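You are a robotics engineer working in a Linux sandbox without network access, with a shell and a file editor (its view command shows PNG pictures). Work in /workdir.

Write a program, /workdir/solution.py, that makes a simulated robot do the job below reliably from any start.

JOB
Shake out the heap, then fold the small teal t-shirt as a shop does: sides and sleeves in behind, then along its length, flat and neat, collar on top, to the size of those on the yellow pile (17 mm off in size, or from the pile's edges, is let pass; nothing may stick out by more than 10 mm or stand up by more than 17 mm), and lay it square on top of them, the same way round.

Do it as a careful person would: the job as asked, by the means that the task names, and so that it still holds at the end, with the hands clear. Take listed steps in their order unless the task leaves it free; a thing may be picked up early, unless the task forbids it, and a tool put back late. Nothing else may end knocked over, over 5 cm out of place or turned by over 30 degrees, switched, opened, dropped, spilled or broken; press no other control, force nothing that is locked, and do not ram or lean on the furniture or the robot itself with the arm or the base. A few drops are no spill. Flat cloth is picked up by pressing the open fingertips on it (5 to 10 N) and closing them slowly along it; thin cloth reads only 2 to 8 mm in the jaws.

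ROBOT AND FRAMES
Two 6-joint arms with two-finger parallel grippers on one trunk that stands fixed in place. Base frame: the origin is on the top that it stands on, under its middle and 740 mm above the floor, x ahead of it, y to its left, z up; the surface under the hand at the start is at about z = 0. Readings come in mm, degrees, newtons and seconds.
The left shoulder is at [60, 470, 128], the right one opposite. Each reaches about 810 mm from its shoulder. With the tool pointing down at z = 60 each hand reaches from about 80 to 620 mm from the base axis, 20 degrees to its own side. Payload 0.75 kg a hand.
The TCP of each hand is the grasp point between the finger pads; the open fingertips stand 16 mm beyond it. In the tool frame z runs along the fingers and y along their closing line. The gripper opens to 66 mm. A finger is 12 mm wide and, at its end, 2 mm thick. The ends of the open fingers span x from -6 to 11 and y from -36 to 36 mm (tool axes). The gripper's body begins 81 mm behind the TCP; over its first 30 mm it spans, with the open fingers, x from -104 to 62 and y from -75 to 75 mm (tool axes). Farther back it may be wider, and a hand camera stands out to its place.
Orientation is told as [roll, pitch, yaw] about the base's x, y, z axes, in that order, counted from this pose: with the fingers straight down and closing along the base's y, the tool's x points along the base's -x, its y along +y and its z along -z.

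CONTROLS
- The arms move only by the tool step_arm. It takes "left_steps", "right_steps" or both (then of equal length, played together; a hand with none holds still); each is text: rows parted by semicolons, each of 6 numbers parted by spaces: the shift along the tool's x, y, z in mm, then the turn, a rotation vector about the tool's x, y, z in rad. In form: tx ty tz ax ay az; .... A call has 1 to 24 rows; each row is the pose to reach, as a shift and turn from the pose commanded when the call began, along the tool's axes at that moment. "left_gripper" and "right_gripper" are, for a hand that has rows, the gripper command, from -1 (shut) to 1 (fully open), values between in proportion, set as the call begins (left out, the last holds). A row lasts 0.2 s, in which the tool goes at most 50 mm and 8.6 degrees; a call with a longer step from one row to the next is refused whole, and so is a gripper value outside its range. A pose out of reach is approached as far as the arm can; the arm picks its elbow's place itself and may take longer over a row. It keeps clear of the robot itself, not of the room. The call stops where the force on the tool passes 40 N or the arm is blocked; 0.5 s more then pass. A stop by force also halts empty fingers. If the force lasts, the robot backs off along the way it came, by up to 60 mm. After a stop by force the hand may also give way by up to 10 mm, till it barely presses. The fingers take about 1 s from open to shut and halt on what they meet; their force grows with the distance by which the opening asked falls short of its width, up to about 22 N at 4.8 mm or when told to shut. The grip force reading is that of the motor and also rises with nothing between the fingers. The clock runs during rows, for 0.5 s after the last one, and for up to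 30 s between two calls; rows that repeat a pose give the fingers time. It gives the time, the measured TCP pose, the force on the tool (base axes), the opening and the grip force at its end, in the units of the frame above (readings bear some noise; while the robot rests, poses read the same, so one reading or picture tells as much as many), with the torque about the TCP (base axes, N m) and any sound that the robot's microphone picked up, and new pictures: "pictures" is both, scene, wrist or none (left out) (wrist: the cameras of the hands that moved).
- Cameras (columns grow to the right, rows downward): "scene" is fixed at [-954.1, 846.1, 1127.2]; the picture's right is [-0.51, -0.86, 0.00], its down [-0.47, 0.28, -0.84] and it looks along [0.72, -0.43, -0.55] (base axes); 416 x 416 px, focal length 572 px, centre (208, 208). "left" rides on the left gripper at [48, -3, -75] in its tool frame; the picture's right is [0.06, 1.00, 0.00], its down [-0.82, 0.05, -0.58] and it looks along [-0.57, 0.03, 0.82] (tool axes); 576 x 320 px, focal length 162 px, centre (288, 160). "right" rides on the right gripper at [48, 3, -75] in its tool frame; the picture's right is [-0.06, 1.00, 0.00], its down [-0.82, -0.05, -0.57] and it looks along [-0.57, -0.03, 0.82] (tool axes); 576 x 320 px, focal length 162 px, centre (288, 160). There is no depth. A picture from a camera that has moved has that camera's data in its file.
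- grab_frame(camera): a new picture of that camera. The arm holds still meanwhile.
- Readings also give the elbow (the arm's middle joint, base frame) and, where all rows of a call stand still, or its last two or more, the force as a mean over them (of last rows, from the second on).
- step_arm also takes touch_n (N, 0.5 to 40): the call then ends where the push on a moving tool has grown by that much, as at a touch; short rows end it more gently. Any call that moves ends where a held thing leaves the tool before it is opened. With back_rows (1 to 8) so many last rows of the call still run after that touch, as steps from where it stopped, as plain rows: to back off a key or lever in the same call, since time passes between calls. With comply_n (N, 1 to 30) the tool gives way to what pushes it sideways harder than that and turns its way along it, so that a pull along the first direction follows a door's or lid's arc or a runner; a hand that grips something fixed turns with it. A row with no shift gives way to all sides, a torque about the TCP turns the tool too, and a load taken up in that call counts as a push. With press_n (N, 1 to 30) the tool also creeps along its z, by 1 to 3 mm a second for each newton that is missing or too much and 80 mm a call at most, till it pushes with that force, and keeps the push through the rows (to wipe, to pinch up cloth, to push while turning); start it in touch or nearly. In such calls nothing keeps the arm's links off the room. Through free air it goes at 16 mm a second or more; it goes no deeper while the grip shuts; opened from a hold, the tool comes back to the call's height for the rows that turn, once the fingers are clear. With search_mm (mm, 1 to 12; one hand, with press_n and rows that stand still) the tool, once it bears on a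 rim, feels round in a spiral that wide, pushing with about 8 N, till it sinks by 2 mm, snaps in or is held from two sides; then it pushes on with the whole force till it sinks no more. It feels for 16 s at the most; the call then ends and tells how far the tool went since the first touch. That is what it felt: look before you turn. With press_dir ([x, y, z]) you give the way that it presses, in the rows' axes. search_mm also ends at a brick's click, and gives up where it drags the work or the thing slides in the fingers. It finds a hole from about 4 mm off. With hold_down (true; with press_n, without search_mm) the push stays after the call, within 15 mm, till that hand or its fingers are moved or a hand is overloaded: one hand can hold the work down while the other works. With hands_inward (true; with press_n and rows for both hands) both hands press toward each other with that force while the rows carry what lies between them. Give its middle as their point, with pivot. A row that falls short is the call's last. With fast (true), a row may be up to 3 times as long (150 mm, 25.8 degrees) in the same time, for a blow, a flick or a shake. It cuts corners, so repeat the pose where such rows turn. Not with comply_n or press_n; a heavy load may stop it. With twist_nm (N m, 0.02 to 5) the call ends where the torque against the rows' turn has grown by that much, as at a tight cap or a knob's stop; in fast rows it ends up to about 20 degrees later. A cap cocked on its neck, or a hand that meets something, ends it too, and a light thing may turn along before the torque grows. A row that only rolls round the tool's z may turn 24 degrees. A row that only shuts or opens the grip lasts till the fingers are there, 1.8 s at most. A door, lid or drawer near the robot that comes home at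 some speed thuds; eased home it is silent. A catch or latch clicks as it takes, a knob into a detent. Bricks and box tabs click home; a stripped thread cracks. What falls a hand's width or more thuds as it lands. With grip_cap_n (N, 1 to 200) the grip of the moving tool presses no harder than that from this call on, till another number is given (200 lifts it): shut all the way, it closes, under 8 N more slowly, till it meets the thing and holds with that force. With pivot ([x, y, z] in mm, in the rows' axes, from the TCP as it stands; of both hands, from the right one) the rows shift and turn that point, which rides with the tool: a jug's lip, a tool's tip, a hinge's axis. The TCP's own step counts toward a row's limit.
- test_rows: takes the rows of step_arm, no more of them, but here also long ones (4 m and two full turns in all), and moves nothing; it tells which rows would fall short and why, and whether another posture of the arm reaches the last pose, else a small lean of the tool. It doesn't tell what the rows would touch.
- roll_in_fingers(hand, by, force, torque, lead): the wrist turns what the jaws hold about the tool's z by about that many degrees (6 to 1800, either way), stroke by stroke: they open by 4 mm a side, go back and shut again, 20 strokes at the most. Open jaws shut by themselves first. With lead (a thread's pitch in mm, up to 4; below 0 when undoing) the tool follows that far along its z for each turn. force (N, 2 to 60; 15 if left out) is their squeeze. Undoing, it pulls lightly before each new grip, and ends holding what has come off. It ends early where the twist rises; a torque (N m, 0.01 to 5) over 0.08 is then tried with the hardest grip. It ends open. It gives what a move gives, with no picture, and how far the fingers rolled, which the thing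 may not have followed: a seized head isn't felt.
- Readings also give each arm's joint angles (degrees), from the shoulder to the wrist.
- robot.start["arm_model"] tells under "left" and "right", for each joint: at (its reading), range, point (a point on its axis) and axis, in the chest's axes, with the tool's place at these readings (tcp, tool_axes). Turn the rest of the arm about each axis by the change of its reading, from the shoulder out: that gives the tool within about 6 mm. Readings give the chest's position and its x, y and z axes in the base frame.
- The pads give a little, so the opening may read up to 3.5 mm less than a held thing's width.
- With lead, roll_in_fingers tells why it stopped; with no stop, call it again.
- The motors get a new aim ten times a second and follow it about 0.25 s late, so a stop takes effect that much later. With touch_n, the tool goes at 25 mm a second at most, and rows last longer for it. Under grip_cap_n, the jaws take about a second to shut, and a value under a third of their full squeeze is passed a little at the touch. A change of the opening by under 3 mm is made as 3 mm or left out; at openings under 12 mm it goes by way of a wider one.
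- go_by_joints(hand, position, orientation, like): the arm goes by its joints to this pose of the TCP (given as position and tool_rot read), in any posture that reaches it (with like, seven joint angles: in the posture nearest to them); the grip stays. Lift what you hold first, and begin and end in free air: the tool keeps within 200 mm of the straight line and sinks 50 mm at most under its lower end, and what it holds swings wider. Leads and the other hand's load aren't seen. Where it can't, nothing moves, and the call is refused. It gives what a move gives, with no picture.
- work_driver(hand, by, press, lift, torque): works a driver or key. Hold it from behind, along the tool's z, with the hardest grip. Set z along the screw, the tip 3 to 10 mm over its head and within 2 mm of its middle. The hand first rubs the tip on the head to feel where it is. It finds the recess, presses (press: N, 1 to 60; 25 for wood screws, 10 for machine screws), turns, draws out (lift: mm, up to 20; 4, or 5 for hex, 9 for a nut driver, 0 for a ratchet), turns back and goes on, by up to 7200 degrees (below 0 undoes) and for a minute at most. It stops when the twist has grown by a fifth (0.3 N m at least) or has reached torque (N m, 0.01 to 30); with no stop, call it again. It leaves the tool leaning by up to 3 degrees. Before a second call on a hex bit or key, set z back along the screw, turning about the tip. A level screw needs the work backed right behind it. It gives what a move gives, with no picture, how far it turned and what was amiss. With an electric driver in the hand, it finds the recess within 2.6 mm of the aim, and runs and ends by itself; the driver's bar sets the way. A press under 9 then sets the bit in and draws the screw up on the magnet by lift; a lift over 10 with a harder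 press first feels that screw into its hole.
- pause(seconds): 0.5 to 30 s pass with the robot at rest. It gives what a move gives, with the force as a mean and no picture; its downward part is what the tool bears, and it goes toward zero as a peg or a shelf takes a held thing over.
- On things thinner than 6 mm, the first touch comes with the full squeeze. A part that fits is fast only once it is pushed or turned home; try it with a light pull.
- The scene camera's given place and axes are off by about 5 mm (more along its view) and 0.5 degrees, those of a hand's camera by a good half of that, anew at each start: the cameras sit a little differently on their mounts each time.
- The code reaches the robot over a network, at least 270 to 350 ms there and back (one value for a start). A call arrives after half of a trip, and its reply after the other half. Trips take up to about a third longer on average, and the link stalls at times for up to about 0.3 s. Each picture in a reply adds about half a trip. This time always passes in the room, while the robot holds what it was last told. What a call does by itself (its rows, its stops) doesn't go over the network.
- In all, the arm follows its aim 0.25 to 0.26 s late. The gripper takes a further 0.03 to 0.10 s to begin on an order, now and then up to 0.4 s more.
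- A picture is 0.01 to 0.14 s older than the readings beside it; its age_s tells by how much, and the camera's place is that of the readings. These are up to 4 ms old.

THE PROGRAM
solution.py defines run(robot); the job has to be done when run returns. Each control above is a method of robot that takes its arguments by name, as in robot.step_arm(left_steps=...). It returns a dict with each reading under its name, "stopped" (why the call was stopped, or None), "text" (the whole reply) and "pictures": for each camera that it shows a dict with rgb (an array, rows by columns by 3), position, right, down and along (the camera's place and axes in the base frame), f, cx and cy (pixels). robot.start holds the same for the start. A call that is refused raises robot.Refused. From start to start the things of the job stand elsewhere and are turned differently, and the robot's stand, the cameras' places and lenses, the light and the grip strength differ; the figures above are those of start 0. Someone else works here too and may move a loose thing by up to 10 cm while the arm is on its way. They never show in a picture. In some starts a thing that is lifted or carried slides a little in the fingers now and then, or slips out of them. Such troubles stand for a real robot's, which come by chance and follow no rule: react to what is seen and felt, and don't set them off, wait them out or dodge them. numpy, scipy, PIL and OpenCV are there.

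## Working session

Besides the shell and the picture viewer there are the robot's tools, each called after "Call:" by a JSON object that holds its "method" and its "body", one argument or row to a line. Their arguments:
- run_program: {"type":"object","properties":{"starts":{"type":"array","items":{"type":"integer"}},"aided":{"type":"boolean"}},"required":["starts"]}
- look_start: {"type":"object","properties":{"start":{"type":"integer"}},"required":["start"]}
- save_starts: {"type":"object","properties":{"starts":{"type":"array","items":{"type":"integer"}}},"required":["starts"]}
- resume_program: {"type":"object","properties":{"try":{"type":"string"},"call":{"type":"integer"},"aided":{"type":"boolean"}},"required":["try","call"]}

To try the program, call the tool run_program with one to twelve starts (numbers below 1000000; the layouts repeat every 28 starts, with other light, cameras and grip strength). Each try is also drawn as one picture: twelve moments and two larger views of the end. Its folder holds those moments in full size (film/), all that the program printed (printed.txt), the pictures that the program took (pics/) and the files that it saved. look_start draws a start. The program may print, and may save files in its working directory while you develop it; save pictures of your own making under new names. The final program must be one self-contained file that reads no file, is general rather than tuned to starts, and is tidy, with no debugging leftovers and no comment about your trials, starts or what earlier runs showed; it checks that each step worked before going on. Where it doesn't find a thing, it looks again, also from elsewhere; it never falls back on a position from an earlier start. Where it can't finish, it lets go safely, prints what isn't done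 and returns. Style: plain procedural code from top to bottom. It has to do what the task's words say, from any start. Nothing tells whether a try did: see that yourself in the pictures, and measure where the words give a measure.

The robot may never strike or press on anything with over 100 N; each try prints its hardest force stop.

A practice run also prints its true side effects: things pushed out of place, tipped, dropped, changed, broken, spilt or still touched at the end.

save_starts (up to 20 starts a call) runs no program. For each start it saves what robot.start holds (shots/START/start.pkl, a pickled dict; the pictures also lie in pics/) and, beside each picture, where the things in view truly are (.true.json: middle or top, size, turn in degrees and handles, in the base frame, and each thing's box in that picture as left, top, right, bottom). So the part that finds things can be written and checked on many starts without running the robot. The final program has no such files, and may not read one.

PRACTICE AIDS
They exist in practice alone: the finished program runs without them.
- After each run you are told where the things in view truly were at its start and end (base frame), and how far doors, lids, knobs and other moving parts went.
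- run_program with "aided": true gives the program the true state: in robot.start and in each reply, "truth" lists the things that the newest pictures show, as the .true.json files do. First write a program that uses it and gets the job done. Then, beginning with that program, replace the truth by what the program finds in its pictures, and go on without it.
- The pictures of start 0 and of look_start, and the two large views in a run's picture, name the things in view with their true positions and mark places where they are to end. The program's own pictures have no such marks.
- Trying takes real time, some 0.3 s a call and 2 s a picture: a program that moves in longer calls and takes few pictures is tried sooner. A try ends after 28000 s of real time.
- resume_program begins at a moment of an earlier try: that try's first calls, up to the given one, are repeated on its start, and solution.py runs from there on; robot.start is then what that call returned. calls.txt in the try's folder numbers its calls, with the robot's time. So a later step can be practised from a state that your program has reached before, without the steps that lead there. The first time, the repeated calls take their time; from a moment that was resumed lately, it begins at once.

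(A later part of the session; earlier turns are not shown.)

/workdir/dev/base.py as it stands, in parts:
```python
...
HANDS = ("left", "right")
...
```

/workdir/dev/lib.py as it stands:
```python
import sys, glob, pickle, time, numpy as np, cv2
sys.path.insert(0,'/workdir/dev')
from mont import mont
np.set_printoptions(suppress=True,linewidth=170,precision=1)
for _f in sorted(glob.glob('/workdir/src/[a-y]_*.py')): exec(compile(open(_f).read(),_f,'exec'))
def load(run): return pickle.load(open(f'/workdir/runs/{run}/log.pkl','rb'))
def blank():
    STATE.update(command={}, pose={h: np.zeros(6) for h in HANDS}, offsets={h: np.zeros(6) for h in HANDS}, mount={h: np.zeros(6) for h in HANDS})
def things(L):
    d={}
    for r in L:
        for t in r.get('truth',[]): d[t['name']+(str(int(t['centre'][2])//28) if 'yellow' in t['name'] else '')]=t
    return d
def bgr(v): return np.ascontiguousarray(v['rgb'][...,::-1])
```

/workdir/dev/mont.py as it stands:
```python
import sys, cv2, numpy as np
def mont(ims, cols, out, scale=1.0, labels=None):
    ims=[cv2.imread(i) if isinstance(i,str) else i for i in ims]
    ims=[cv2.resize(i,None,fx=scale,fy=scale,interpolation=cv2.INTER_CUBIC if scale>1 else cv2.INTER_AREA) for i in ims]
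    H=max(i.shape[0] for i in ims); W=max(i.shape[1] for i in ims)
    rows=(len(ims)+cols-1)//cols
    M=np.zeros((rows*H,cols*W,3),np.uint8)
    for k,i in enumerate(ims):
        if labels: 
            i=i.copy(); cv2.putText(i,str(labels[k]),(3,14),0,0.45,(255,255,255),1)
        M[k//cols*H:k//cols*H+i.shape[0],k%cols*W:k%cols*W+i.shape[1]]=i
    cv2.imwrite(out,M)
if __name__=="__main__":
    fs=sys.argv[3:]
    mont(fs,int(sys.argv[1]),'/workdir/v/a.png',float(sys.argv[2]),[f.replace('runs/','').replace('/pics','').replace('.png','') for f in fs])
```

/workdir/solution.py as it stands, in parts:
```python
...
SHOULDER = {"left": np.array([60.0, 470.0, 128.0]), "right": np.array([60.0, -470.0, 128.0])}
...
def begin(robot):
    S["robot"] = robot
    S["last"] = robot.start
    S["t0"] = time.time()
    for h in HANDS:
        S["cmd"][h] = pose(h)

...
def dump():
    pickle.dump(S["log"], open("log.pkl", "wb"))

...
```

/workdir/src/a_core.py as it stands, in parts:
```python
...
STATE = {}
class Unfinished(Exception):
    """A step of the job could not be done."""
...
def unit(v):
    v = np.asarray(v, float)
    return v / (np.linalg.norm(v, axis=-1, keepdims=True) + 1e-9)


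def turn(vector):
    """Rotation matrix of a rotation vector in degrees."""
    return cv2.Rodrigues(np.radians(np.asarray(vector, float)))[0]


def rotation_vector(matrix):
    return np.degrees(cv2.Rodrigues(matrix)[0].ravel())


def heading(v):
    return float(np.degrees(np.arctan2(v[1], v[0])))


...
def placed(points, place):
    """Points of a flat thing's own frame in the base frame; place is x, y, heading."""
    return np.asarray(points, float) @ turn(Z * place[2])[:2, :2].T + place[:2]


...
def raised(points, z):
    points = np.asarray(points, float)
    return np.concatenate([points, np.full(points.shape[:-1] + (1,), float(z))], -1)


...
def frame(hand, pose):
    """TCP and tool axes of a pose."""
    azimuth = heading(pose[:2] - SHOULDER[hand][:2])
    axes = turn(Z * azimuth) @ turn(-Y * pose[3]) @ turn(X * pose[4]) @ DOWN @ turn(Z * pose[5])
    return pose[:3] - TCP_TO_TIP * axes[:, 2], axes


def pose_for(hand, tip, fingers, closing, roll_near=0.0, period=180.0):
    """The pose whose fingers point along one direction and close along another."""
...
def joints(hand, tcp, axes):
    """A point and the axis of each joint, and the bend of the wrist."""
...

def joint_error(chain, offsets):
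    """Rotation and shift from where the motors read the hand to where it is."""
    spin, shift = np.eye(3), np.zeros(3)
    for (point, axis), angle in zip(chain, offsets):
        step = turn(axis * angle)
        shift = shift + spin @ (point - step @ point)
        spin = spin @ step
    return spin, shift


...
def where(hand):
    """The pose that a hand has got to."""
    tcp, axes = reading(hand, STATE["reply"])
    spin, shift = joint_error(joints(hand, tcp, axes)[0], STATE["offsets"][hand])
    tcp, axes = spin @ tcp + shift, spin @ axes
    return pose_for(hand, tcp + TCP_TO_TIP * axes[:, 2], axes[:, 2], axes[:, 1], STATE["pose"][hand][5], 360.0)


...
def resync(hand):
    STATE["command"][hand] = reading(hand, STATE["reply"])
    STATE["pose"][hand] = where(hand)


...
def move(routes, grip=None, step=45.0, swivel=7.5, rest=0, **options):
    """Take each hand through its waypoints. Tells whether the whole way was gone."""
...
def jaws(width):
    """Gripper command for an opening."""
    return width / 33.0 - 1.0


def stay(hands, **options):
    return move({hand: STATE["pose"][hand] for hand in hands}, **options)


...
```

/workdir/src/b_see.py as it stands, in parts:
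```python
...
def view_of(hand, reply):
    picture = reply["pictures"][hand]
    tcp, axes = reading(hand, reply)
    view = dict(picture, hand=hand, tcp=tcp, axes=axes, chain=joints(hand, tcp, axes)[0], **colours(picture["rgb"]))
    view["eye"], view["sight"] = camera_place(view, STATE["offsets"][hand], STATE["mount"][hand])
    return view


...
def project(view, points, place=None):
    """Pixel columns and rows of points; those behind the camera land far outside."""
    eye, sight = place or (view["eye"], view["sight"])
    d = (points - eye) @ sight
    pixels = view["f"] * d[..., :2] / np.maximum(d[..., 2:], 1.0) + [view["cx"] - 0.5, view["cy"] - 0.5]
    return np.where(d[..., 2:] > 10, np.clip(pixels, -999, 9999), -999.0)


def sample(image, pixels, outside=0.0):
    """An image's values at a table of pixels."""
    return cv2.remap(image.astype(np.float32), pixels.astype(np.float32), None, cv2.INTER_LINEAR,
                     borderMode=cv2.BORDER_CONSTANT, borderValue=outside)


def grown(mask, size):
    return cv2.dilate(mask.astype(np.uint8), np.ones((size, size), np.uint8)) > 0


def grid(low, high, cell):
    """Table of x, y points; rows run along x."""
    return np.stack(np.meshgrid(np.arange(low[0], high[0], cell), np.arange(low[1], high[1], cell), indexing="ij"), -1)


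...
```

```bash
cd /workdir/dev && cat > t3.py <<'EOF'
from lib import *
import io, contextlib, t2
full=pickle.load(open('calfull.pkl','rb'))
W={'left':[[150,50],[150,280],[450,300],[500,50],[300,150]],'right':[[100,0],[450,50],[50,-220],[300,-220],[400,-100]]}
def tip(h,off,xy):
    q=np.r_[xy,0,15,0,0]; tcp,ax=frame(h,q); s,t=joint_error(joints(h,tcp,ax)[0],off); return s@q[:3]+t, s
for IL,IR in eval(sys.argv[1]):
    E=[];A=[]
    for s in full:
        with contextlib.redirect_stdout(io.StringIO()): o=t2.one(s,IL,IR)
        e=[];a=[]
        for h in HANDS:
            d=[(tip(h,o['offsets'][h],xy),tip(h,full[s]['offsets'][h],xy)) for xy in W[h]]
            e.append([u[0]-v[0] for u,v in d]); a.append(max(np.linalg.norm(rotation_vector(u[1].T@v[1])) for u,v in d))
        e=np.array(e); E.append([np.linalg.norm(e[...,:2]-e[...,:2].mean((0,1)),axis=-1).max(),abs(e[...,2]).max()]); A.append(max(a))
    print(IL,IR,'\n xy',np.array(E)[:,0],'\n z',np.array(E)[:,1],'\n ang',np.array(A),flush=True)
EOF
(python t3.py "[((1,2,3,4,5,6),(1,2,3,4,5,6)),((1,2,3,5),(1,2,5,10))]" > /tmp/o1 2>&1 &); python t3.py "[((1,2,3,5,10),(1,2,3,5,10)),((1,2,3,5,6,10),(1,2,4,5,6,10))]" > /tmp/o2 2>&1; sleep 3; cat /tmp/o1 /tmp/o2
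```

```text
(1, 2, 3, 4, 5, 6) (1, 2, 3, 4, 5, 6) 
 xy [0.4 0.9 0.6 0.7 0.8 0.7 0.8 1.3 0.6 1.6 0.9 0.9] 
 z [2.2 3.  3.3 2.  1.1 3.  2.1 1.9 1.4 0.9 1.8 2.2] 
 ang [0.2 0.3 0.3 0.2 0.1 0.2 0.2 0.2 0.2 0.1 0.2 0.2]
(1, 2, 3, 5) (1, 2, 5, 10) 
 xy [ 2.5  2.2  1.4  1.1  1.4  5.2  1.4  0.7  1.1  2.2  1.4 12.2] 
 z [ 4.6  4.9  4.9  3.8  4.7 16.4  3.9  4.   3.9  4.6  0.7 21.1] 
 ang [0.7 0.5 0.4 0.2 0.3 0.9 0.2 0.2 0.1 0.4 0.3 4.5]
(1, 2, 3, 5, 10) (1, 2, 3, 5, 10) 
 xy [ 2.5  1.3  1.   0.9  1.2  1.4  1.4  1.2  1.2  1.3  1.  15.2] 
 z [ 4.   4.5  3.8  2.7  3.5  2.6  4.   2.2  2.5  3.1  1.3 24.2] 
 ang [0.5 0.2 0.3 0.2 0.2 0.3 0.2 0.3 0.1 0.2 0.3 3.9]
(1, 2, 3, 5, 6, 10) (1, 2, 4, 5, 6, 10) 
 xy [0.6 0.7 0.4 0.9 0.4 0.7 1.2 0.9 0.9 1.4 1.5 2. ] 
 z [2.3 3.6 2.9 1.8 0.7 2.6 2.5 1.  1.2 0.7 1.5 4.5] 
 ang [0.2 0.3 0.2 0.2 0.1 0.2 0.2 0.1 0.2 0.2 0.2 0.5]
```

```bash
cd /workdir && cat > src/z_dev.py <<'EOF'

# ================================================================ DEV ONLY
import pickle, time, os, traceback
LOG = []
T0 = time.time()

def say(*a):
    with open("trace.txt", "a") as f:
        print(*[np.round(x, 1).tolist() if isinstance(x, (np.ndarray, float, np.floating)) else x for x in a], file=f)

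def teal_truth(r=None):
    for e in ([r] if r else LOG[::-1]):
        for t in e.get("truth") or []:
            if "teal" in t["name"]:
                return t

class Spy:
    def __init__(self, robot):
        self.robot, self.start, self.Refused = robot, robot.start, robot.Refused
        LOG.append(dict(robot.start))
    def __getattr__(self, name):
        def call(**kw):
            r = getattr(self.robot, name)(**kw)
            import inspect
            tag = ">".join(f.function for f in inspect.stack()[1:6][::-1] if f.function not in ("move", "stay", "run", "<module>", "main"))
            LOG.append(dict(r, call=name, args=kw, tag=tag, offsets=dict(STATE["offsets"]), mount=dict(STATE["mount"])))
            txt = []
            if "left_position" in r:
                old, STATE["reply"] = STATE["reply"], r
                for h in HANDS:
                    if h + "_steps" in kw:
                        txt.append(f"{h[0]}:{np.round(where(h)).astype(int).tolist()} F{np.round(r[h+'_contact_force']).astype(int).tolist()} o{r[h+'_opening']} g{r[h+'_gripper_force']:.0f}")
                STATE["reply"] = old
            say(f"[{len(LOG)-1}] {tag} t={r.get('t', 0):.1f} real={time.time()-T0:.0f}", *txt, "STOP " + r["stopped"] if r.get("stopped") else "",
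                *[f"{k}: {r[k]}" for k in r if "out of reach" in k or "sound" in k])
            t = teal_truth(r) if r.get("pictures") else None
            if t:
                say("      T", [[int(v) for v in c] for c in t["own_corners"]], "neck", t["neck"], "top", t["top_z"], "open", t["lies_open"])
            return r
        return call

main = run
def run(robot):
    try:
        main(Spy(robot))
    except Exception:
        say(traceback.format_exc())
        print("EXC", traceback.format_exc()[-300:])
    pickle.dump(LOG, open("log.pkl", "wb"))
EOF
python - <<'EOF'
import pickle,numpy as np
o=pickle.load(open('/workdir/dev/calfull.pkl','rb'))[0]
open('/workdir/dev/cal0.py','w').write("def use_cal():\n"+"".join(f"    STATE['{k}']['{h}'] = np.array({np.round(o[k][h],3).tolist()})\n" for k in o for h in o[k])+"    for h in HANDS: resync(h)\n")
EOF
cat > dev/x1.py <<'EOF'
LOOK = [{"left": [330, 200, 360, 0, 0, 0], "right": [300, -60, 340, 15, 0, 0]}, {"left": [200, 150, 360, 0, 0, 60], "right": [420, -60, 340, 20, 0, -60]}]
def look():
    for k in LOOK:
        move(k, grip=1, rest=2, pictures="wrist")
    return teal_truth()

def upright(hand, xy, z, closing, tilt=(0, 0), roll_near=0.0):
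    out = np.asarray(xy) - SHOULDER[hand][:2]
    lean = np.interp(np.linalg.norm(out), [480, 700], [0, 42])
    d = np.r_[unit(out) * np.tan(np.radians(lean)) + np.tan(np.radians(tilt)), -1]
    return pose_for(hand, np.r_[xy, z], d, np.r_[closing, 0], roll_near)

def up(p, z):
    return np.r_[p[:2], z, p[3:]]

def pinch(P, width=40, shift=None):
    move({h: [up(p, 45)] for h, p in P.items()}, grip=jaws(width))
    move({h: [up(p, 4)] for h, p in P.items()}, step=20, rest=1)
    stay(P, press_n=7, rest=1, pictures="wrist")
    if shift:
        move({h: STATE["pose"][h] + np.r_[shift[h], 0, 0, 0, 0] for h in P}, grip=-1, step=7, rest=2, press_n=7, pictures="wrist")
    else:
        stay(P, grip=-1, press_n=7, rest=4, pictures="wrist")

def run(robot):
    begin(robot)
    use_cal()
    say(os.getcwd(), os.listdir("."))
    t = teal_truth()
    a, b = np.array(t["own_corners"][:2])[:, :2]
    if a[1] < b[1]: a, b = b, a
    e = unit(a - b); n = np.array([e[1], -e[0]])
    P = {"left": upright("left", a - 18 * e + 8 * n, 0, n), "right": upright("right", b + 18 * e + 8 * n, 0, n)}
    move({h: up(p, 150) for h, p in P.items()})
    pinch(P)
    w = np.linalg.norm(a - b) - 36
    def pair(x, y, z, lean):
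        return {"left": [x, y + w / 2, z, lean, 0, np.sign(P["left"][5]) * 65], "right": [x, y - w / 2, z, lean + 10, 0, np.sign(P["right"][5]) * 40]}
    say(P)
    def way(*pts):
        return {h: [np.r_[pose_for(h, q[h][:3], frame(h, np.array(q[h], float))[1][:, 2], X, P[h][5])] for q in [pair(*p) for p in pts]] for h in HANDS}
    move(way((260, 110, 200, 10), (400, 100, 440, 35)), rest=3, pictures="both")
    move(way((520, 100, 410, 35), (400, 110, 280, 20), (130, 120, 25, 0)), step=35, pictures="both")
    stay(HANDS, grip=0)
    move({h: STATE["pose"][h] + [-10, 0, 100, 0, 0, 0] for h in HANDS})
    look()
EOF
cat > mk.sh <<'EOF'
#!/bin/bash
cd /workdir; cat src/[a-y]_*.py "$@" src/z_dev.py > solution.py; python -m py_compile solution.py && wc -l solution.py
EOF
chmod +x mk.sh; ./mk.sh dev/cal0.py dev/x1.py
cat > dev/fake.py <<'EOF'
"""Kinematic stand-in to catch code errors and bad postures."""
import sys, pickle, numpy as np, os
def dry(path, start, verbose=True):
    G={}; exec(compile(open(path).read(),path,'exec'),G)
    from scipy.spatial.transform import Rotation as Rot
    class Refused(Exception): pass
    class Fake:
        def __init__(s): s.start=start; s.r=dict(start); s.Refused=Refused
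        def step_arm(s,**kw):
            r=s.r=dict(s.r); r['stopped']=None
            for k in list(r):
                if 'out of reach' in k: del r[k]
            for h in G['HANDS']:
                if h+'_steps' not in kw: continue
                p,R=G['reading'](h,r); rows=[np.array(x.split(),float) for x in kw[h+'_steps'].split(';')]
                for v in rows:
                    q=p+R@v[:3]; Q=R@Rot.from_rotvec(v[3:]).as_matrix()
                    ch,b=G['joints'](h,q,Q); d=np.linalg.norm(ch[3][0]-ch[0][0]); off=abs(ch[1][1]@Q[:,2])
                    if d>598 or d<260 or b>123 or (b<17 and off>0.03): print('  !!',h,q.round(),'wrist',round(d),'bend',round(b),'off %.2f'%off)
                r[h+'_position']=q.round(1).tolist(); r[h+'_tool_rot']=Rot.from_matrix(Q@G['DOWN']).as_euler('xyz',degrees=True).round(2).tolist()
                if h+'_gripper' in kw: r[h+'_opening']=max(3.0,(kw[h+'_gripper']+1)*33)
            r['t']+=0.8+0.2*len(rows)
            return r
        def grab_frame(s,**kw): return s.r
        def pause(s,**kw): return s.r
    os.makedirs('/tmp/dry',exist_ok=True); os.chdir('/tmp/dry'); open('trace.txt','w')
    G['run'](Fake())
    if verbose: print('\n'.join(l[:190] for l in open('trace.txt').read().split('\n') if not l.startswith('      T')))
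if __name__=='__main__':
    L=pickle.load(open(f'/workdir/runs/{sys.argv[1]}/log.pkl','rb'))
    dry('/workdir/solution.py',L[int(sys.argv[2])],len(sys.argv)<4)
EOF
python dev/fake.py 008_start0 -1
```

```text
512 solution.py
  !! right [392. -42. 450.] wrist 615 bend 95 off 0.03
  !! right [392. -42. 450.] wrist 615 bend 95 off 0.03
  !! right [392. -42. 450.] wrist 615 bend 95 off 0.03
  !! right [392. -42. 450.] wrist 615 bend 95 off 0.03
  !! left [512. 235. 423.] wrist 605 bend 101 off 0.02
  !! left [132. 250.  42.] wrist 258 bend 50 off 0.02
  !! right [421. -41. 443.] wrist 622 bend 93 off 0.04
  !! right [451. -41. 435.] wrist 630 bend 91 off 0.04
  !! right [480. -40. 428.] wrist 639 bend 89 off 0.04
  !! right [510. -39. 421.] wrist 650 bend 88 off 0.04
  !! right [486. -37. 395.] wrist 632 bend 90 off 0.04
  !! right [463. -35. 370.] wrist 615 bend 92 off 0.04
  !! right [440. -33. 345.] wrist 599 bend 85 off 0.03
  !! left [132. 250.  42.] wrist 258 bend 50 off 0.02
  !! left [331. 200. 376.] wrist 589 bend 126 off 0.02
  !! left [331. 200. 376.] wrist 589 bend 126 off 0.02
  !! left [331. 200. 376.] wrist 589 bend 126 off 0.02
  !! left [320. 196. 376.] wrist 586 bend 125 off 0.02
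  !! left [309. 191. 376.] wrist 583 bend 124 off 0.02
  !! left [298. 187. 376.] wrist 581 bend 124 off 0.02
  !! left [288. 183. 376.] wrist 579 bend 123 off 0.02
  !! right [317. -65. 355.] wrist 599 bend 110 off 0.03
  !! right [327. -65. 355.] wrist 601 bend 111 off 0.03
  !! right [336. -65. 355.] wrist 604 bend 113 off 0.03
  !! right [346. -65. 355.] wrist 606 bend 117 off 0.03
  !! right [356. -65. 355.] wrist 609 bend 116 off 0.03
  !! right [365. -65. 355.] wrist 612 bend 116 off 0.03
  !! right [375. -65. 355.] wrist 615 bend 115 off 0.03
  !! right [385. -65. 355.] wrist 618 bend 114 off 0.03
  !! right [395. -65. 355.] wrist 621 bend 113 off 0.03
  !! right [405. -65. 355.] wrist 625 bend 113 off 0.03
  !! right [414. -65. 355.] wrist 628 bend 112 off 0.03
  !! right [414. -65. 355.] wrist 628 bend 112 off 0.03
  !! right [414. -65. 355.] wrist 628 bend 112 off 0.03
/tmp/dry ['trace.txt']
[1] dry t=51.7 real=0 l:[258, 249, 150, 0, 0, 41] F[8, -8, 5] o66.0 g0 r:[260, -14, 150, 3, 0, -24] F[6, 2, 4] o66.0 g0 
[2] dry>pinch t=53.1 real=0 l:[258, 249, 45, 0, 0, 42] F[8, -8, 5] o40.0 g0 r:[260, -14, 45, 3, 0, -24] F[6, 2, 4] o40.0 g0 
[3] dry>pinch t=54.7 real=0 l:[258, 249, 4, 0, 0, 41] F[8, -8, 5] o40.0 g0 r:[260, -14, 4, 3, 0, -24] F[6, 2, 4] o40.0 g0 
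[4] pinch t=55.9 real=0 l:[258, 249, 4, 0, 0, 41] F[8, -8, 5] o40.0 g0 r:[260, -14, 4, 3, 0, -24] F[6, 2, 4] o40.0 g0 
[5] pinch t=57.7 real=0 l:[258, 249, 4, 0, 0, 41] F[8, -8, 5] o3.0 g0 r:[260, -14, 4, 3, 0, -24] F[6, 2, 4] o3.0 g0 
{'left': array([258.12021968, 249.05391318,   0.        ,   0.        ,
         0.        ,  41.49902827]), 'right': array([ 2.59879422e+02, -1.39468922e+01,  0.00000000e+00,  3.42337109e+00,
        2.27176777e-16, -2.40121095e+01])}
[6] dry t=61.5 real=1 l:[400, 231, 440, 35, 0, 49] F[8, -8, 5] o3.0 g0 r:[400, -31, 440, 45, 0, -29] F[6, 2, 4] o3.0 g0 
[7] dry t=66.3 real=1 l:[130, 251, 25, 0, 0, 18] F[8, -8, 5] o3.0 g0 r:[130, -11, 25, 10, 0, -9] F[6, 2, 4] o3.0 g0 
[8] dry t=67.3 real=1 l:[130, 251, 25, 0, 0, 18] F[8, -8, 5] o33 g0 r:[130, -11, 25, 10, 0, -9] F[6, 2, 4] o33 g0 
[9] dry t=68.7 real=1 l:[120, 251, 125, 0, 0, 18] F[8, -8, 5] o33 g0 r:[120, -11, 125, 10, 0, -9] F[6, 2, 4] o33 g0 
[10] dry>look t=71.7 real=1 l:[330, 200, 360, 0, 0, 0] F[8, -8, 5] o66 g0 r:[300, -60, 340, 15, 0, 0] F[6, 2, 4] o66 g0 
[11] dry>look t=75.3 real=1 l:[200, 150, 360, 0, 0, 60] F[8, -8, 5] o66 g0 r:[420, -60, 340, 20, 0, -60] F[6, 2, 4] o66 g0 
```

```bash
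cd /workdir && python - <<'EOF'
s=open('src/a_core.py').read()
s=s.replace('''def joint_error(chain''','''def reachable(hand, pose):
    chain, bend = joints(hand, *frame(hand, pose))
    return 285 < np.linalg.norm(chain[3][0] - SHOULDER[hand]) < 580 and bend < 120


def easy_pose(hand, tip, closing=None, fingers=-Z, roll_near=0.0, period=180.0):
    """The pose nearest to the one asked that the arm reaches with ease, by leaning the fingers."""
    tip = np.asarray(tip, float)
    side = unit(np.cross(Z, tip - SHOULDER[hand]))
    closing = side if closing is None else np.r_[closing[:2], 0.0]
    for lean in sorted(range(-40, 101, 2), key=abs):
        pose = pose_for(hand, tip, turn(-side * lean) @ unit(fingers), closing, roll_near, period)
        if reachable(hand, pose):
            return pose
    raise Unfinished("a place lies out of the %s hand's reach" % hand)


def joint_error(chain''')
open('src/a_core.py','w').write(s)
EOF
cat > dev/xlib.py <<'EOF'
def look():
    move({"left": easy_pose("left", [330, 220, 335]), "right": easy_pose("right", [260, -80, 320])}, grip=1, rest=2, pictures="wrist")
    move({"left": easy_pose("left", [200, 150, 330], X, roll_near=30), "right": easy_pose("right", [380, -60, 300], Y, roll_near=-50)}, grip=1, rest=2, pictures="wrist")
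    return teal_truth()

def up(p, z):
    return np.r_[p[:2], z, p[3:]]

def pinch(P, width=40, shift=None):
    move({h: [up(p, p[2] + 45)] for h, p in P.items()}, grip=jaws(width))
    move({h: [up(p, p[2] + 4)] for h, p in P.items()}, step=20, rest=1)
    stay(P, press_n=7, rest=1, pictures="wrist")
    if shift:
        move({h: STATE["pose"][h] + np.r_[shift[h], 0, 0, 0, 0] for h in P}, grip=-1, step=7, rest=2, press_n=7, pictures="wrist")
    else:
        stay(P, grip=-1, press_n=7, rest=4, pictures="wrist")
EOF
cat > dev/x1.py <<'EOF'
def run(robot):
    begin(robot)
    use_cal()
    say(os.getcwd(), os.listdir("."))
    t = teal_truth()
    a, b = np.array(t["own_corners"][:2])[:, :2]
    if a[1] < b[1]: a, b = b, a
    e = unit(a - b); n = np.array([e[1], -e[0]])
    P = {"left": easy_pose("left", np.r_[a - 18 * e + 8 * n, 0], n), "right": easy_pose("right", np.r_[b + 18 * e + 8 * n, 0], n)}
    move({h: up(p, 150) for h, p in P.items()})
    pinch(P)
    w = np.linalg.norm(a - b) - 36
    def way(*pts):
        return {h: [easy_pose(h, [x, y + s * w / 2, z], X, roll_near=P[h][5]) for x, y, z in pts] for h, s in (("left", 1), ("right", -1))}
    move(way((260, 110, 200), (400, 90, 440)), rest=3, pictures="both")
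    move(way((500, 80, 400), (400, 110, 280), (260, 120, 150), (130, 120, 25)), step=35, pictures="both")
    stay(HANDS, grip=0)
    move({h: STATE["pose"][h] + [-10, 0, 100, 0, 0, 0] for h in HANDS})
    look()
EOF
./mk.sh dev/cal0.py dev/xlib.py dev/x1.py;  python dev/fake.py 008_start0 -1
```

```text
518 solution.py
/tmp/dry ['trace.txt', 'log.pkl']
[1] dry t=51.7 real=0 l:[258, 249, 150, 0, 0, 41] F[8, -8, 5] o66.0 g0 r:[260, -14, 150, 0, 0, -24] F[6, 2, 4] o66.0 g0 
[2] dry>pinch t=53.1 real=0 l:[258, 249, 45, 0, 0, 42] F[8, -8, 5] o40.0 g0 r:[260, -14, 45, 0, 0, -24] F[6, 2, 4] o40.0 g0 
[3] dry>pinch t=54.7 real=0 l:[258, 249, 4, 0, 0, 41] F[8, -8, 5] o40.0 g0 r:[260, -14, 4, 0, 0, -24] F[6, 2, 4] o40.0 g0 
[4] pinch t=55.9 real=0 l:[258, 249, 4, 0, 0, 41] F[8, -8, 5] o40.0 g0 r:[260, -14, 4, 0, 0, -24] F[6, 2, 4] o40.0 g0 
[5] pinch t=57.7 real=0 l:[258, 249, 4, 0, 0, 41] F[8, -8, 5] o3.0 g0 r:[260, -14, 4, 0, 0, -24] F[6, 2, 4] o3.0 g0 
[6] dry t=61.7 real=0 l:[400, 222, 440, 34, 0, 49] F[8, -8, 5] o3.0 g0 r:[400, -41, 440, 54, 0, -25] F[6, 2, 4] o3.0 g0 
[7] dry t=66.9 real=1 l:[130, 252, 25, -10, 0, 18] F[8, -8, 5] o3.0 g0 r:[130, -11, 25, 0, 0, -9] F[6, 2, 4] o3.0 g0 
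[8] dry t=67.9 real=1 l:[130, 252, 25, -10, 0, 18] F[8, -8, 5] o33 g0 r:[130, -11, 25, 0, 0, -9] F[6, 2, 4] o33 g0 
[9] dry t=69.3 real=1 l:[120, 252, 125, -10, 0, 18] F[8, -8, 5] o33 g0 r:[120, -11, 125, 0, 0, -9] F[6, 2, 4] o33 g0 
[10] dry>look t=72.3 real=1 l:[330, 220, 335, 0, 0, 0] F[8, -8, 5] o66 g0 r:[260, -80, 320, 8, 0, 0] F[6, 2, 4] o66 g0 
[11] dry>look t=76.9 real=1 l:[200, 150, 330, 0, 0, 24] F[8, -8, 5] o66 g0 r:[380, -60, 300, 22, 0, -130] F[6, 2, 4] o66 g0 
```

Call:
{"method": "resume_program", "body": {
  "try": "008_start0",
  "call": 18,
  "aided": true
}}

```text
start 0: the program ran to its end; ended at 82 s after 11 calls; force stops 0; side effects: none; picture: runs/010_start0/film.png
truly, at the start (base frame, mm): small teal t-shirt middle [190.0, 198.0, 37.0], its own corners (two of the hem, then the upper outer ends) [[197.0, 131.0, 1.0], [188.0, 189.0, 2.0], [297.0, 232.0, 1.0], [116.0, 143.0, 1.0]], the middle of its top edge [213.0, 241.0, 7.0], 18% lying open; washing basket middle [416.0, 529.0, 45.0], turned -178.0 degrees; folded yellow t-shirt middle [185.0, -220.0, 39.0], turned -89.0 degrees; folded yellow t-shirt middle [183.0, -217.0, 18.0], turned -92.0 degrees; right ironing board middle [182.0, -217.0, 4.0], turned -91.0 degrees
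truly, at the end (base frame, mm): small teal t-shirt middle [336.0, 106.0, 8.0], its own corners (two of the hem, then the upper outer ends) [[115.0, -34.0, 2.0], [124.0, 275.0, 12.0], [469.0, 305.0, 13.0], [426.0, -97.0, 1.0]], the middle of its top edge [413.0, 95.0, 3.0], 81% lying open; folded yellow t-shirt middle [185.0, -220.0, 39.0], turned -89.0 degrees; folded yellow t-shirt middle [183.0, -217.0, 18.0], turned -92.0 degrees; right ironing board middle [182.0, -217.0, 4.0], turned -91.0 degrees
```

```bash
cd /workdir; cut -c1-230 runs/010_start0/trace.txt; cat >> dev/lib.py <<'EOF'
def views(L, idx, hands=HANDS):
    out=[]
    for i in idx:
        r=L[i]
        if 'offsets' in r: STATE['offsets']=dict(r['offsets']); STATE['mount']=dict(r['mount'])
        out+=[view_of(h,r) for h in hands if h in (r.get('pictures') or {})]
    return out
def mosaic(V, z=4, lo=(-60,-400), hi=(700,480), cell=1.5, each=False):
    P=grid(lo,hi,cell); X3=raised(P,z); acc=0; W=0; outs=[]
    for v in V:
        px=project(v,X3); im=np.stack([sample(v['rgb'][...,k],px) for k in(2,1,0)],-1)
        d=X3-v['eye']; dist=np.linalg.norm(d,axis=-1)
        w=(sample(~grown(v['dark'],9),px)>.99)*((-d[...,2]/dist)**2/dist*300)**8
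        acc=acc+im*w[...,None]; W=W+w; outs.append(im)
    def fin(im):
        im=np.ascontiguousarray(np.clip(im*1.4,0,255).astype(np.uint8)[::-1,::-1])
        for gx in range(0,701,100):
            for gy in range(-400,501,100):
                cv2.circle(im,(int((P[0,-1,1]-gy)/cell),int((P[-1,0,0]-gx)/cell)),1 if gx or gy else 3,(0,0,255),-1)
        return im
    if each: return [fin(o) for o in outs]
    return fin(acc/(W[...,None]+1e-20))
EOF
python - <<'EOF'
import sys; sys.path.insert(0,'/workdir/dev')
from lib import *
L=load('010_start0'); blank()
m=mosaic(views(L,[10,11]))
V=views(L,[4,5,6,7])
mont([bgr(v) for v in V],2,'/workdir/v/b.png',0.6)
b=cv2.imread('/workdir/v/b.png'); m=cv2.resize(m,None,fx=b.shape[0]/m.shape[0],fy=b.shape[0]/m.shape[0],interpolation=cv2.INTER_CUBIC)
cv2.imwrite('/workdir/v/a.png',np.hstack([m,b]))
EOF
```

```text
/workdir/runs/010_start0 ['.link', 'solution.py', 'printed.txt', 'pics']
[1] _run_code t=52.4 real=106 l:[258, 249, 151, 0, 0, 41] F[4, -5, 2] o66.0 g0 r:[254, -22, 151, -1, -1, -24] F[-5, -9, -4] o66.0 g0 
[2] pinch t=53.8 real=107 l:[259, 247, 53, 1, 0, 41] F[1, -1, 2] o40.0 g0 r:[255, -20, 51, 0, -1, -24] F[0, 1, 3] o40.0 g0 
[3] pinch t=55.4 real=110 l:[260, 246, 11, 1, 0, 41] F[0, 0, 3] o40.0 g0 r:[257, -18, 9, 0, -1, -24] F[0, 2, 3] o40.0 g0 
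[4] pinch t=56.6 real=115 l:[260, 246, 6, 1, 0, 41] F[0, -1, 3] o40.0 g0 r:[257, -19, 3, 0, -1, -24] F[1, 2, 3] o40.0 g0 
      T [[252, -32, 2], [250, 267, 7], [562, 323, 8], [582, -136, 2]] neck [492.0, 96.0, 2.0] top 26.0 open 0.8
[5] pinch t=59.7 real=129 l:[262, 245, 2, 2, 0, 42] F[0, -1, 7] o1.9 g22 r:[259, -18, 2, 0, -1, -24] F[0, -1, 11] o2.4 g21 
      T [[257, -30, 4], [260, 263, 8], [563, 320, 8], [575, -137, 4]] neck [488.0, 94.0, 2.0] top 27.0 open 0.8
[6] _run_code t=64.0 real=150 l:[400, 222, 435, 33, 0, 48] F[-6, 4, -9] o1.9 g22 r:[402, -33, 420, 52, 0, -25] F[4, 6, 6] o2.4 g22 
      T [[398, -42, 415], [397, 239, 433], [394, 288, 94], [402, -55, 77]] neck [400.0, 88.0, 16.0] top 442.0 open 0.2
[7] _run_code t=69.8 real=177 l:[129, 253, 26, -10, 0, 17] F[0, -2, 3] o1.9 g22 r:[129, -13, 22, 0, 0, -9] F[0, 2, 3] o2.4 g22 
      T [[127, -25, 24], [128, 269, 33], [469, 305, 13], [426, -97, 1]] neck [413.0, 95.0, 3.0] top 36.0 open 0.8
[8]  t=71.7 real=185 l:[129, 254, 25, -10, 0, 17] F[0, -1, 1] o32.8 g0 r:[130, -14, 21, -1, 0, -9] F[1, 0, 3] o33.3 g0 
[9] _run_code t=73.1 real=187 l:[118, 257, 116, -12, 0, 17] F[0, 0, -5] o32.8 g0 r:[120, -18, 104, -2, 0, -9] F[1, 0, -4] o33.3 g0 
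[10] look t=76.2 real=191 l:[328, 222, 330, -1, 0, 0] F[-6, 5, -7] o65.8 g0 r:[258, -80, 312, 7, 0, 0] F[-4, -8, -8] o66.0 g0 
      T [[115, -34, 2], [124, 275, 12], [469, 305, 13], [426, -97, 1]] neck [413.0, 95.0, 3.0] top 34.0 open 0.8
[11] look t=81.2 real=196 l:[203, 149, 323, -1, 0, 24] F[1, -3, 2] o65.8 g0 r:[378, -61, 290, 20, 0, -130] F[-6, -9, -5] o66.0 g0 
      T [[115, -34, 2], [124, 275, 12], [469, 305, 13], [426, -97, 1]] neck [413.0, 95.0, 3.0] top 34.0 open 0.8
```

View /workdir/v/a.png

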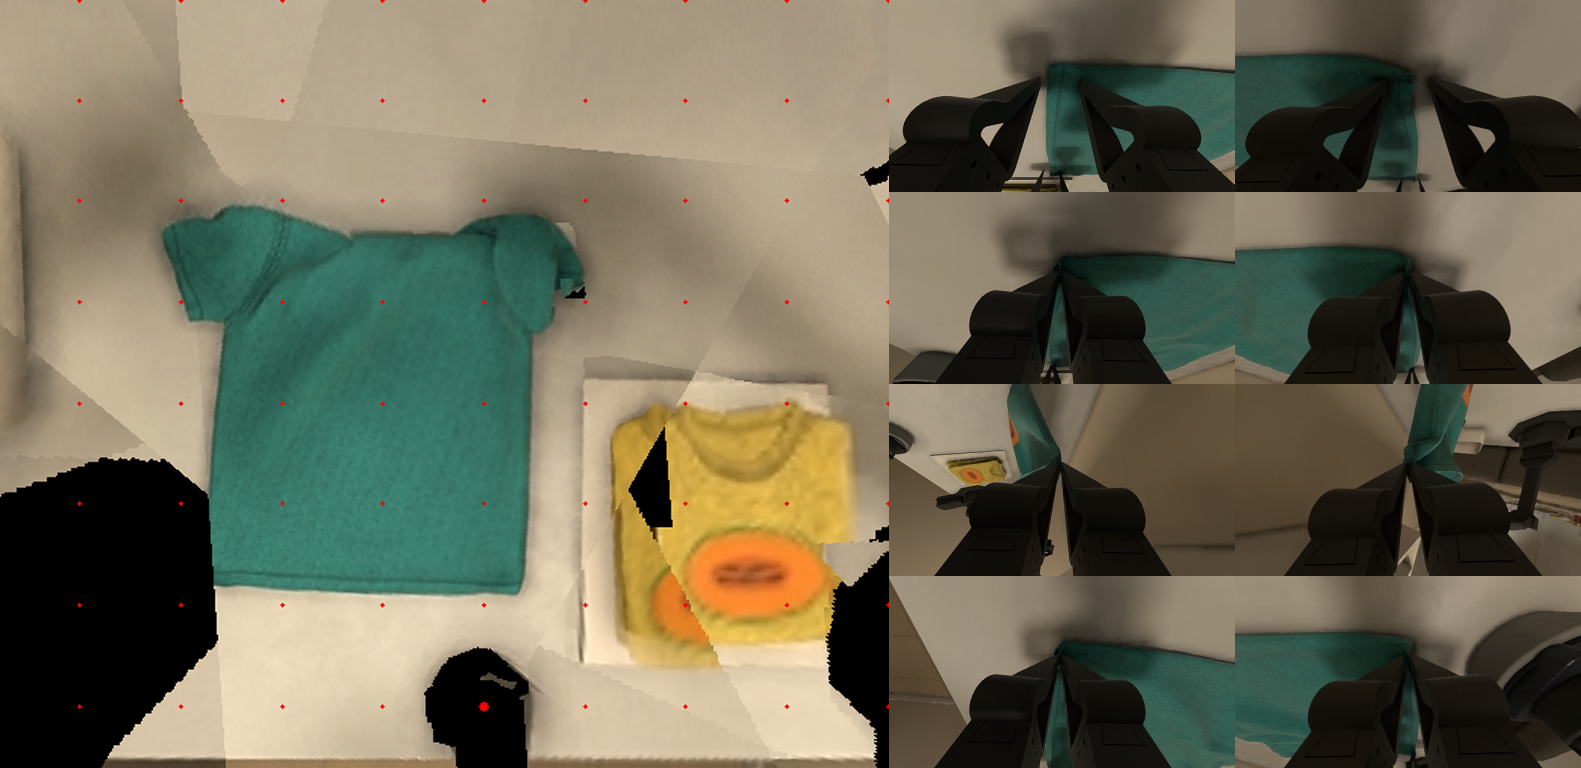

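View /workdir/runs/010_start0/film.png

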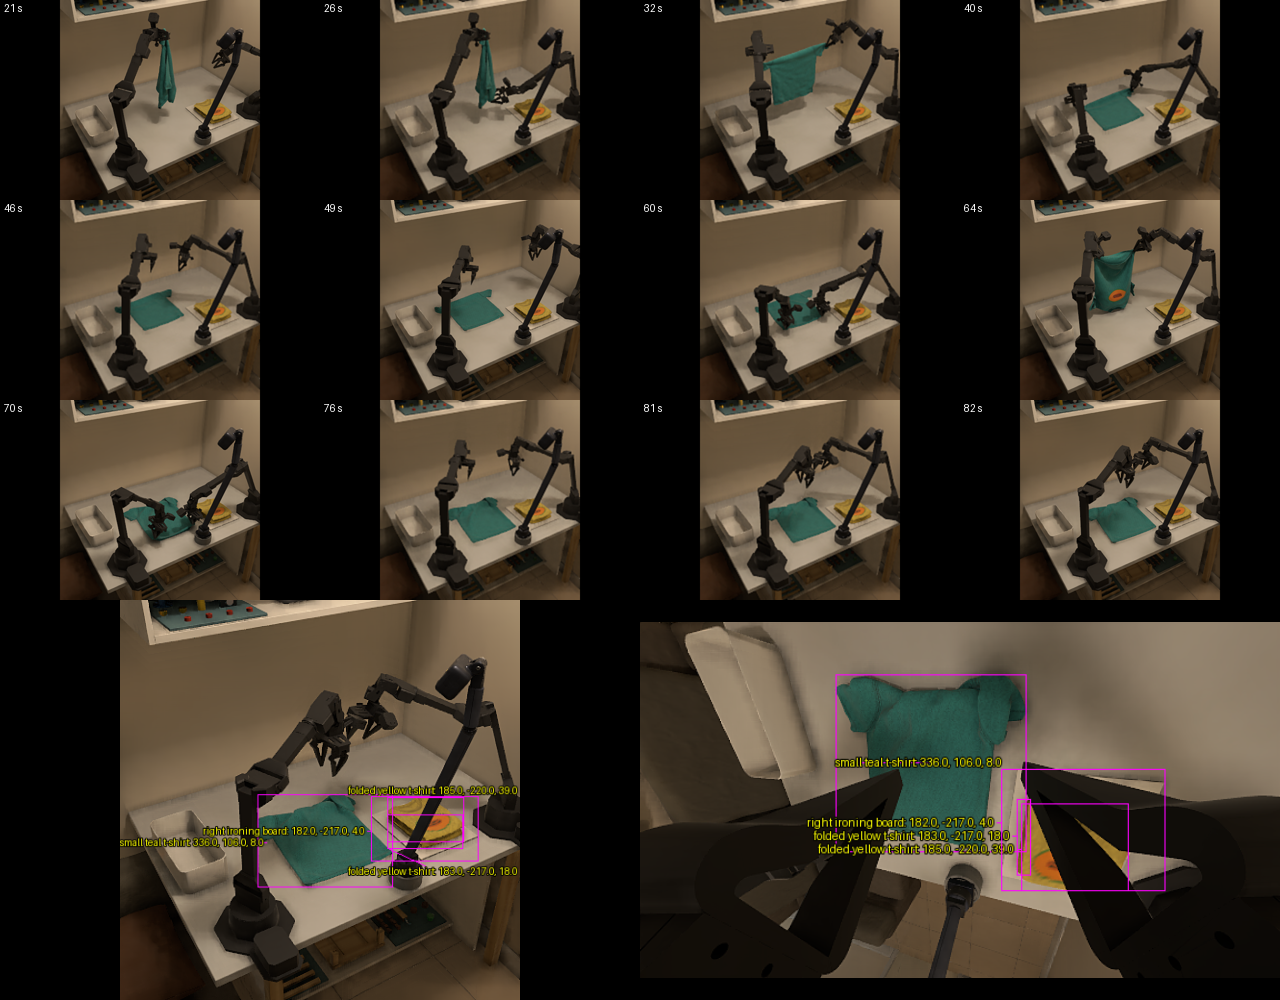

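```bash
cd /workdir && cat >> dev/xlib.py <<'EOF'

def shirt_truth():
    t = teal_truth()
    c = np.array(t["own_corners"])[:, :2]
    hem = c[:2].mean(0)
    e = unit(c[0] - c[1]); u = np.array([e[1], -e[0]]); u *= np.sign(u @ (np.array(t["neck"][:2]) - hem))
    return np.r_[hem, heading(u + unit(np.array(t["neck"][:2]) - hem))]

def flip(J, width=40, height=0.7, tilt=20, drop=14, keep=True, inset=8, step=25):
    """J: hand -> (edge point, goal of that point)."""
    P, D = {}, {}
    for h, (a, b) in J.items():
        D[h] = d = unit(np.subtract(b, a))
        P[h] = easy_pose(h, np.r_[a + inset * d, 0], d)
    move({h: [up(p, 120)] for h, p in P.items()})
    pinch(P, width, {h: D[h] * width / 2 for h in J} if keep else None)
    routes = {}
    for h, (a, b) in J.items():
        d = D[h]; s = STATE["pose"][h][:2]; e = np.array(b) - 12 * d; r = np.linalg.norm(e - s) / 2
        routes[h] = [easy_pose(h, np.r_[s + (e - s) * (1 - np.cos(k)) / 2, drop * k / np.pi + 8 + height * r * np.sin(k)], d,
                               np.r_[-d * np.tan(np.radians(tilt)) * k / np.pi, -1], P[h][5]) for k in np.linspace(0, np.pi, 7)[1:]]
    move(routes, step=step, rest=1, pictures="wrist")
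    stay(J, grip=jaws(24), rest=1)
    move({h: [STATE["pose"][h] + np.r_[15 * D[h], 15, 0, 0, 0], STATE["pose"][h] + np.r_[25 * D[h], 100, 0, 0, 0]] for h in J})
EOF
cat > dev/x1.py <<'EOF'
def run(robot):
    begin(robot)
    use_cal()
    t = teal_truth()
    a, b = np.array(t["own_corners"][:2])[:, :2]
    if a[1] < b[1]: a, b = b, a
    e = unit(a - b); n = np.array([e[1], -e[0]])
    P = {"left": easy_pose("left", np.r_[a - 18 * e + 8 * n, 0], n), "right": easy_pose("right", np.r_[b + 18 * e + 8 * n, 0], n)}
    move({h: up(p, 150) for h, p in P.items()})
    pinch(P)
    w = np.linalg.norm(a - b) - 34
    def way(*pts):
        return {h: [easy_pose(h, [x, y + s * w / 2, z], X, roll_near=P[h][5]) for x, y, z in pts] for h, s in (("left", 1), ("right", -1))}
    move(way((260, 110, 200), (380, 80, 510), (490, 70, 480)), rest=4, pictures="both")
    move(way((480, 70, 440), (370, 100, 290), (240, 115, 140), (120, 120, 25)), step=35, pictures="both")
    stay(HANDS, grip=0)
    move({h: STATE["pose"][h] + [-10, 0, 100, 0, 0, 0] for h in HANDS})
    look()
    S = shirt_truth(); say("shirt", S)
    flip({"left": placed([[18, 152], [18, 30]], S)})
    look()
    flip({"right": placed([[310, -205], [310, 23]], S)})
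    look()
EOF
./mk.sh dev/cal0.py dev/xlib.py dev/x1.py;  python dev/fake.py 008_start0 -1 | cut -c1-150
```

```text
546 solution.py
  !! right [541. -93. 143.] wrist 600 bend 89 off 0.03
  !! right [547. -95. 135.] wrist 603 bend 91 off 0.03
  !! right [544. 112.  31.] wrist 579 bend 17 off 0.28
  !! right [544. 112.  31.] wrist 579 bend 17 off 0.28
  !! right [544. 112.  31.] wrist 579 bend 17 off 0.28
  !! right [544. 112.  31.] wrist 579 bend 17 off 0.28
  !! right [545. 135. 129.] wrist 602 bend 28 off 0.30
[1] dry t=51.7 real=0 l:[258, 249, 150, 0, 0, 41] F[8, -8, 5] o66.0 g0 r:[260, -14, 150, 0, 0, -24] F[6, 2, 4] o66.0 g0 
[2] dry>pinch t=53.1 real=0 l:[258, 249, 45, 0, 0, 42] F[8, -8, 5] o40.0 g0 r:[260, -14, 45, 0, 0, -24] F[6, 2, 4] o40.0 g0 
[3] dry>pinch t=54.7 real=0 l:[258, 249, 4, 0, 0, 41] F[8, -8, 5] o40.0 g0 r:[260, -14, 4, 0, 0, -24] F[6, 2, 4] o40.0 g0 
[4] pinch t=55.9 real=0 l:[258, 249, 4, 0, 0, 41] F[8, -8, 5] o40.0 g0 r:[260, -14, 4, 0, 0, -24] F[6, 2, 4] o40.0 g0 
[5] pinch t=57.7 real=0 l:[258, 249, 4, 0, 0, 41] F[8, -8, 5] o3.0 g0 r:[260, -14, 4, 0, 0, -24] F[6, 2, 4] o3.0 g0 
[6] dry t=62.9 real=1 l:[490, 202, 480, 56, 0, 42] F[8, -8, 5] o3.0 g0 r:[490, -63, 480, 70, 0, -20] F[6, 2, 4] o3.0 g0 
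[7] dry t=67.7 real=1 l:[120, 253, 25, -12, 0, 15] F[8, -8, 5] o3.0 g0 r:[120, -13, 25, 0, 0, -7] F[6, 2, 4] o3.0 g0 
[8] dry t=68.7 real=1 l:[120, 253, 25, -12, 0, 15] F[8, -8, 5] o33 g0 r:[120, -13, 25, 0, 0, -7] F[6, 2, 4] o33 g0 
[9] dry t=70.1 real=1 l:[110, 252, 125, -12, 0, 15] F[8, -8, 5] o33 g0 r:[110, -13, 125, 0, 0, -7] F[6, 2, 4] o33 g0 
[10] dry>look t=73.3 real=1 l:[330, 220, 335, 0, 0, 0] F[8, -8, 5] o66 g0 r:[260, -80, 320, 8, 0, 0] F[6, 2, 4] o66 g0 
[11] dry>look t=77.9 real=1 l:[200, 150, 330, 0, 0, 24] F[8, -8, 5] o66 g0 r:[380, -60, 300, 22, 0, -130] F[6, 2, 4] o66 g0 
shirt [251.0, 117.5, -2.4]
[12] dry>flip t=81.1 real=1 l:[275, 261, 120, 0, 0, -42] F[8, -8, 5] o66 g0 
[13] flip>pinch t=82.3 real=1 l:[275, 261, 45, 0, 0, -42] F[8, -8, 5] o40.0 g0 
[14] flip>pinch t=83.9 real=1 l:[275, 261, 4, 0, 0, -42] F[8, -8, 5] o40.0 g0 
[15] flip>pinch t=85.1 real=1 l:[275, 261, 4, 0, 0, -42] F[8, -8, 5] o40.0 g0 
[16] flip>pinch t=86.9 real=1 l:[274, 241, 4, 0, 0, -42] F[8, -8, 5] o3.0 g0 
[17] dry>flip t=89.1 real=1 l:[271, 159, 22, -16, 12, -55] F[8, -8, 5] o3.0 g0 
[18] flip t=90.3 real=1 l:[271, 159, 22, -16, 12, -55] F[8, -8, 5] o24.0 g0 
[19] dry>flip t=91.7 real=1 l:[270, 134, 122, -16, 12, -55] F[8, -8, 5] o24.0 g0 
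[20] dry>look t=96.3 real=1 l:[330, 220, 335, 0, 0, 0] F[8, -8, 5] o66 g0 r:[260, -80, 320, 8, 0, 0] F[6, 2, 4] o66 g0 
[21] dry>look t=100.9 real=1 l:[200, 150, 330, 0, 0, 24] F[8, -8, 5] o66 g0 r:[380, -60, 300, 22, 0, -130] F[6, 2, 4] o66 g0 
[22] dry>flip t=106.5 real=1 r:[546, -91, 127, 14, 0, 32] F[6, 2, 4] o66 g0 
[23] dry>flip t=107.5 real=1 r:[552, -92, 120, 14, 0, 39] F[6, 2, 4] o66 g0 
[24] flip>pinch t=108.7 real=1 r:[552, -92, 45, 14, 0, 39] F[6, 2, 4] o40.0 g0 
[25] flip>pinch t=110.3 real=1 r:[552, -92, 4, 14, 0, 39] F[6, 2, 4] o40.0 g0 
[26] flip>pinch t=111.5 real=1 r:[552, -92, 4, 14, 0, 39] F[6, 2, 4] o40.0 g0 
[27] flip>pinch t=113.3 real=1 r:[553, -72, 4, 14, 0, 39] F[6, 2, 4] o3.0 g0 
[28] dry>flip t=116.7 real=2 r:[561, 116, 22, 67, -12, 22] F[6, 2, 4] o3.0 g0 
[29] flip t=117.9 real=2 r:[561, 116, 22, 67, -12, 22] F[6, 2, 4] o24.0 g0 
[30] dry>flip t=119.3 real=2 r:[562, 141, 122, 68, -12, 21] F[6, 2, 4] o24.0 g0 
[31] dry>look t=122.5 real=2 l:[330, 220, 335, 0, 0, 0] F[8, -8, 5] o66 g0 r:[260, -80, 320, 8, 0, 0] F[6, 2, 4] o66 g0 
[32] dry>look t=127.1 real=2 l:[200, 150, 330, 0, 0, 24] F[8, -8, 5] o66 g0 r:[380, -60, 300, 22, 0, -130] F[6, 2, 4] o66 g0 
```

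```bash
cd /workdir && sed -i 's/flip({"right": placed(\[\[310/flip({"left": placed([[310/' dev/x1.py && ./mk.sh dev/cal0.py dev/xlib.py dev/x1.py
```

```text
546 solution.py
```

Call:
{"method": "resume_program", "body": {
  "try": "008_start0",
  "call": 18,
  "aided": true
}}

```text
start 0: the program ran to its end; ended at 134 s after 31 calls; force stops 0; side effects: none; picture: runs/011_start0/film.png
truly, at the start (base frame, mm): small teal t-shirt middle [190.0, 198.0, 37.0], its own corners (two of the hem, then the upper outer ends) [[197.0, 131.0, 1.0], [188.0, 189.0, 2.0], [297.0, 232.0, 1.0], [116.0, 143.0, 1.0]], the middle of its top edge [213.0, 241.0, 7.0], 18% lying open; washing basket middle [416.0, 529.0, 45.0], turned -178.0 degrees; folded yellow t-shirt middle [185.0, -220.0, 39.0], turned -89.0 degrees; folded yellow t-shirt middle [183.0, -217.0, 18.0], turned -92.0 degrees; right ironing board middle [182.0, -217.0, 4.0], turned -91.0 degrees
truly, at the end (base frame, mm): small teal t-shirt middle [315.0, 117.0, 9.0], its own corners (two of the hem, then the upper outer ends) [[118.0, -25.0, 9.0], [114.0, 164.0, 20.0], [403.0, 252.0, 6.0], [401.0, 65.0, 16.0]], the middle of its top edge [506.0, 61.0, 2.0], 61% lying open; folded yellow t-shirt middle [185.0, -220.0, 39.0], turned -89.0 degrees; folded yellow t-shirt middle [183.0, -217.0, 18.0], turned -92.0 degrees; right ironing board middle [182.0, -217.0, 4.0], turned -91.0 degrees
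```

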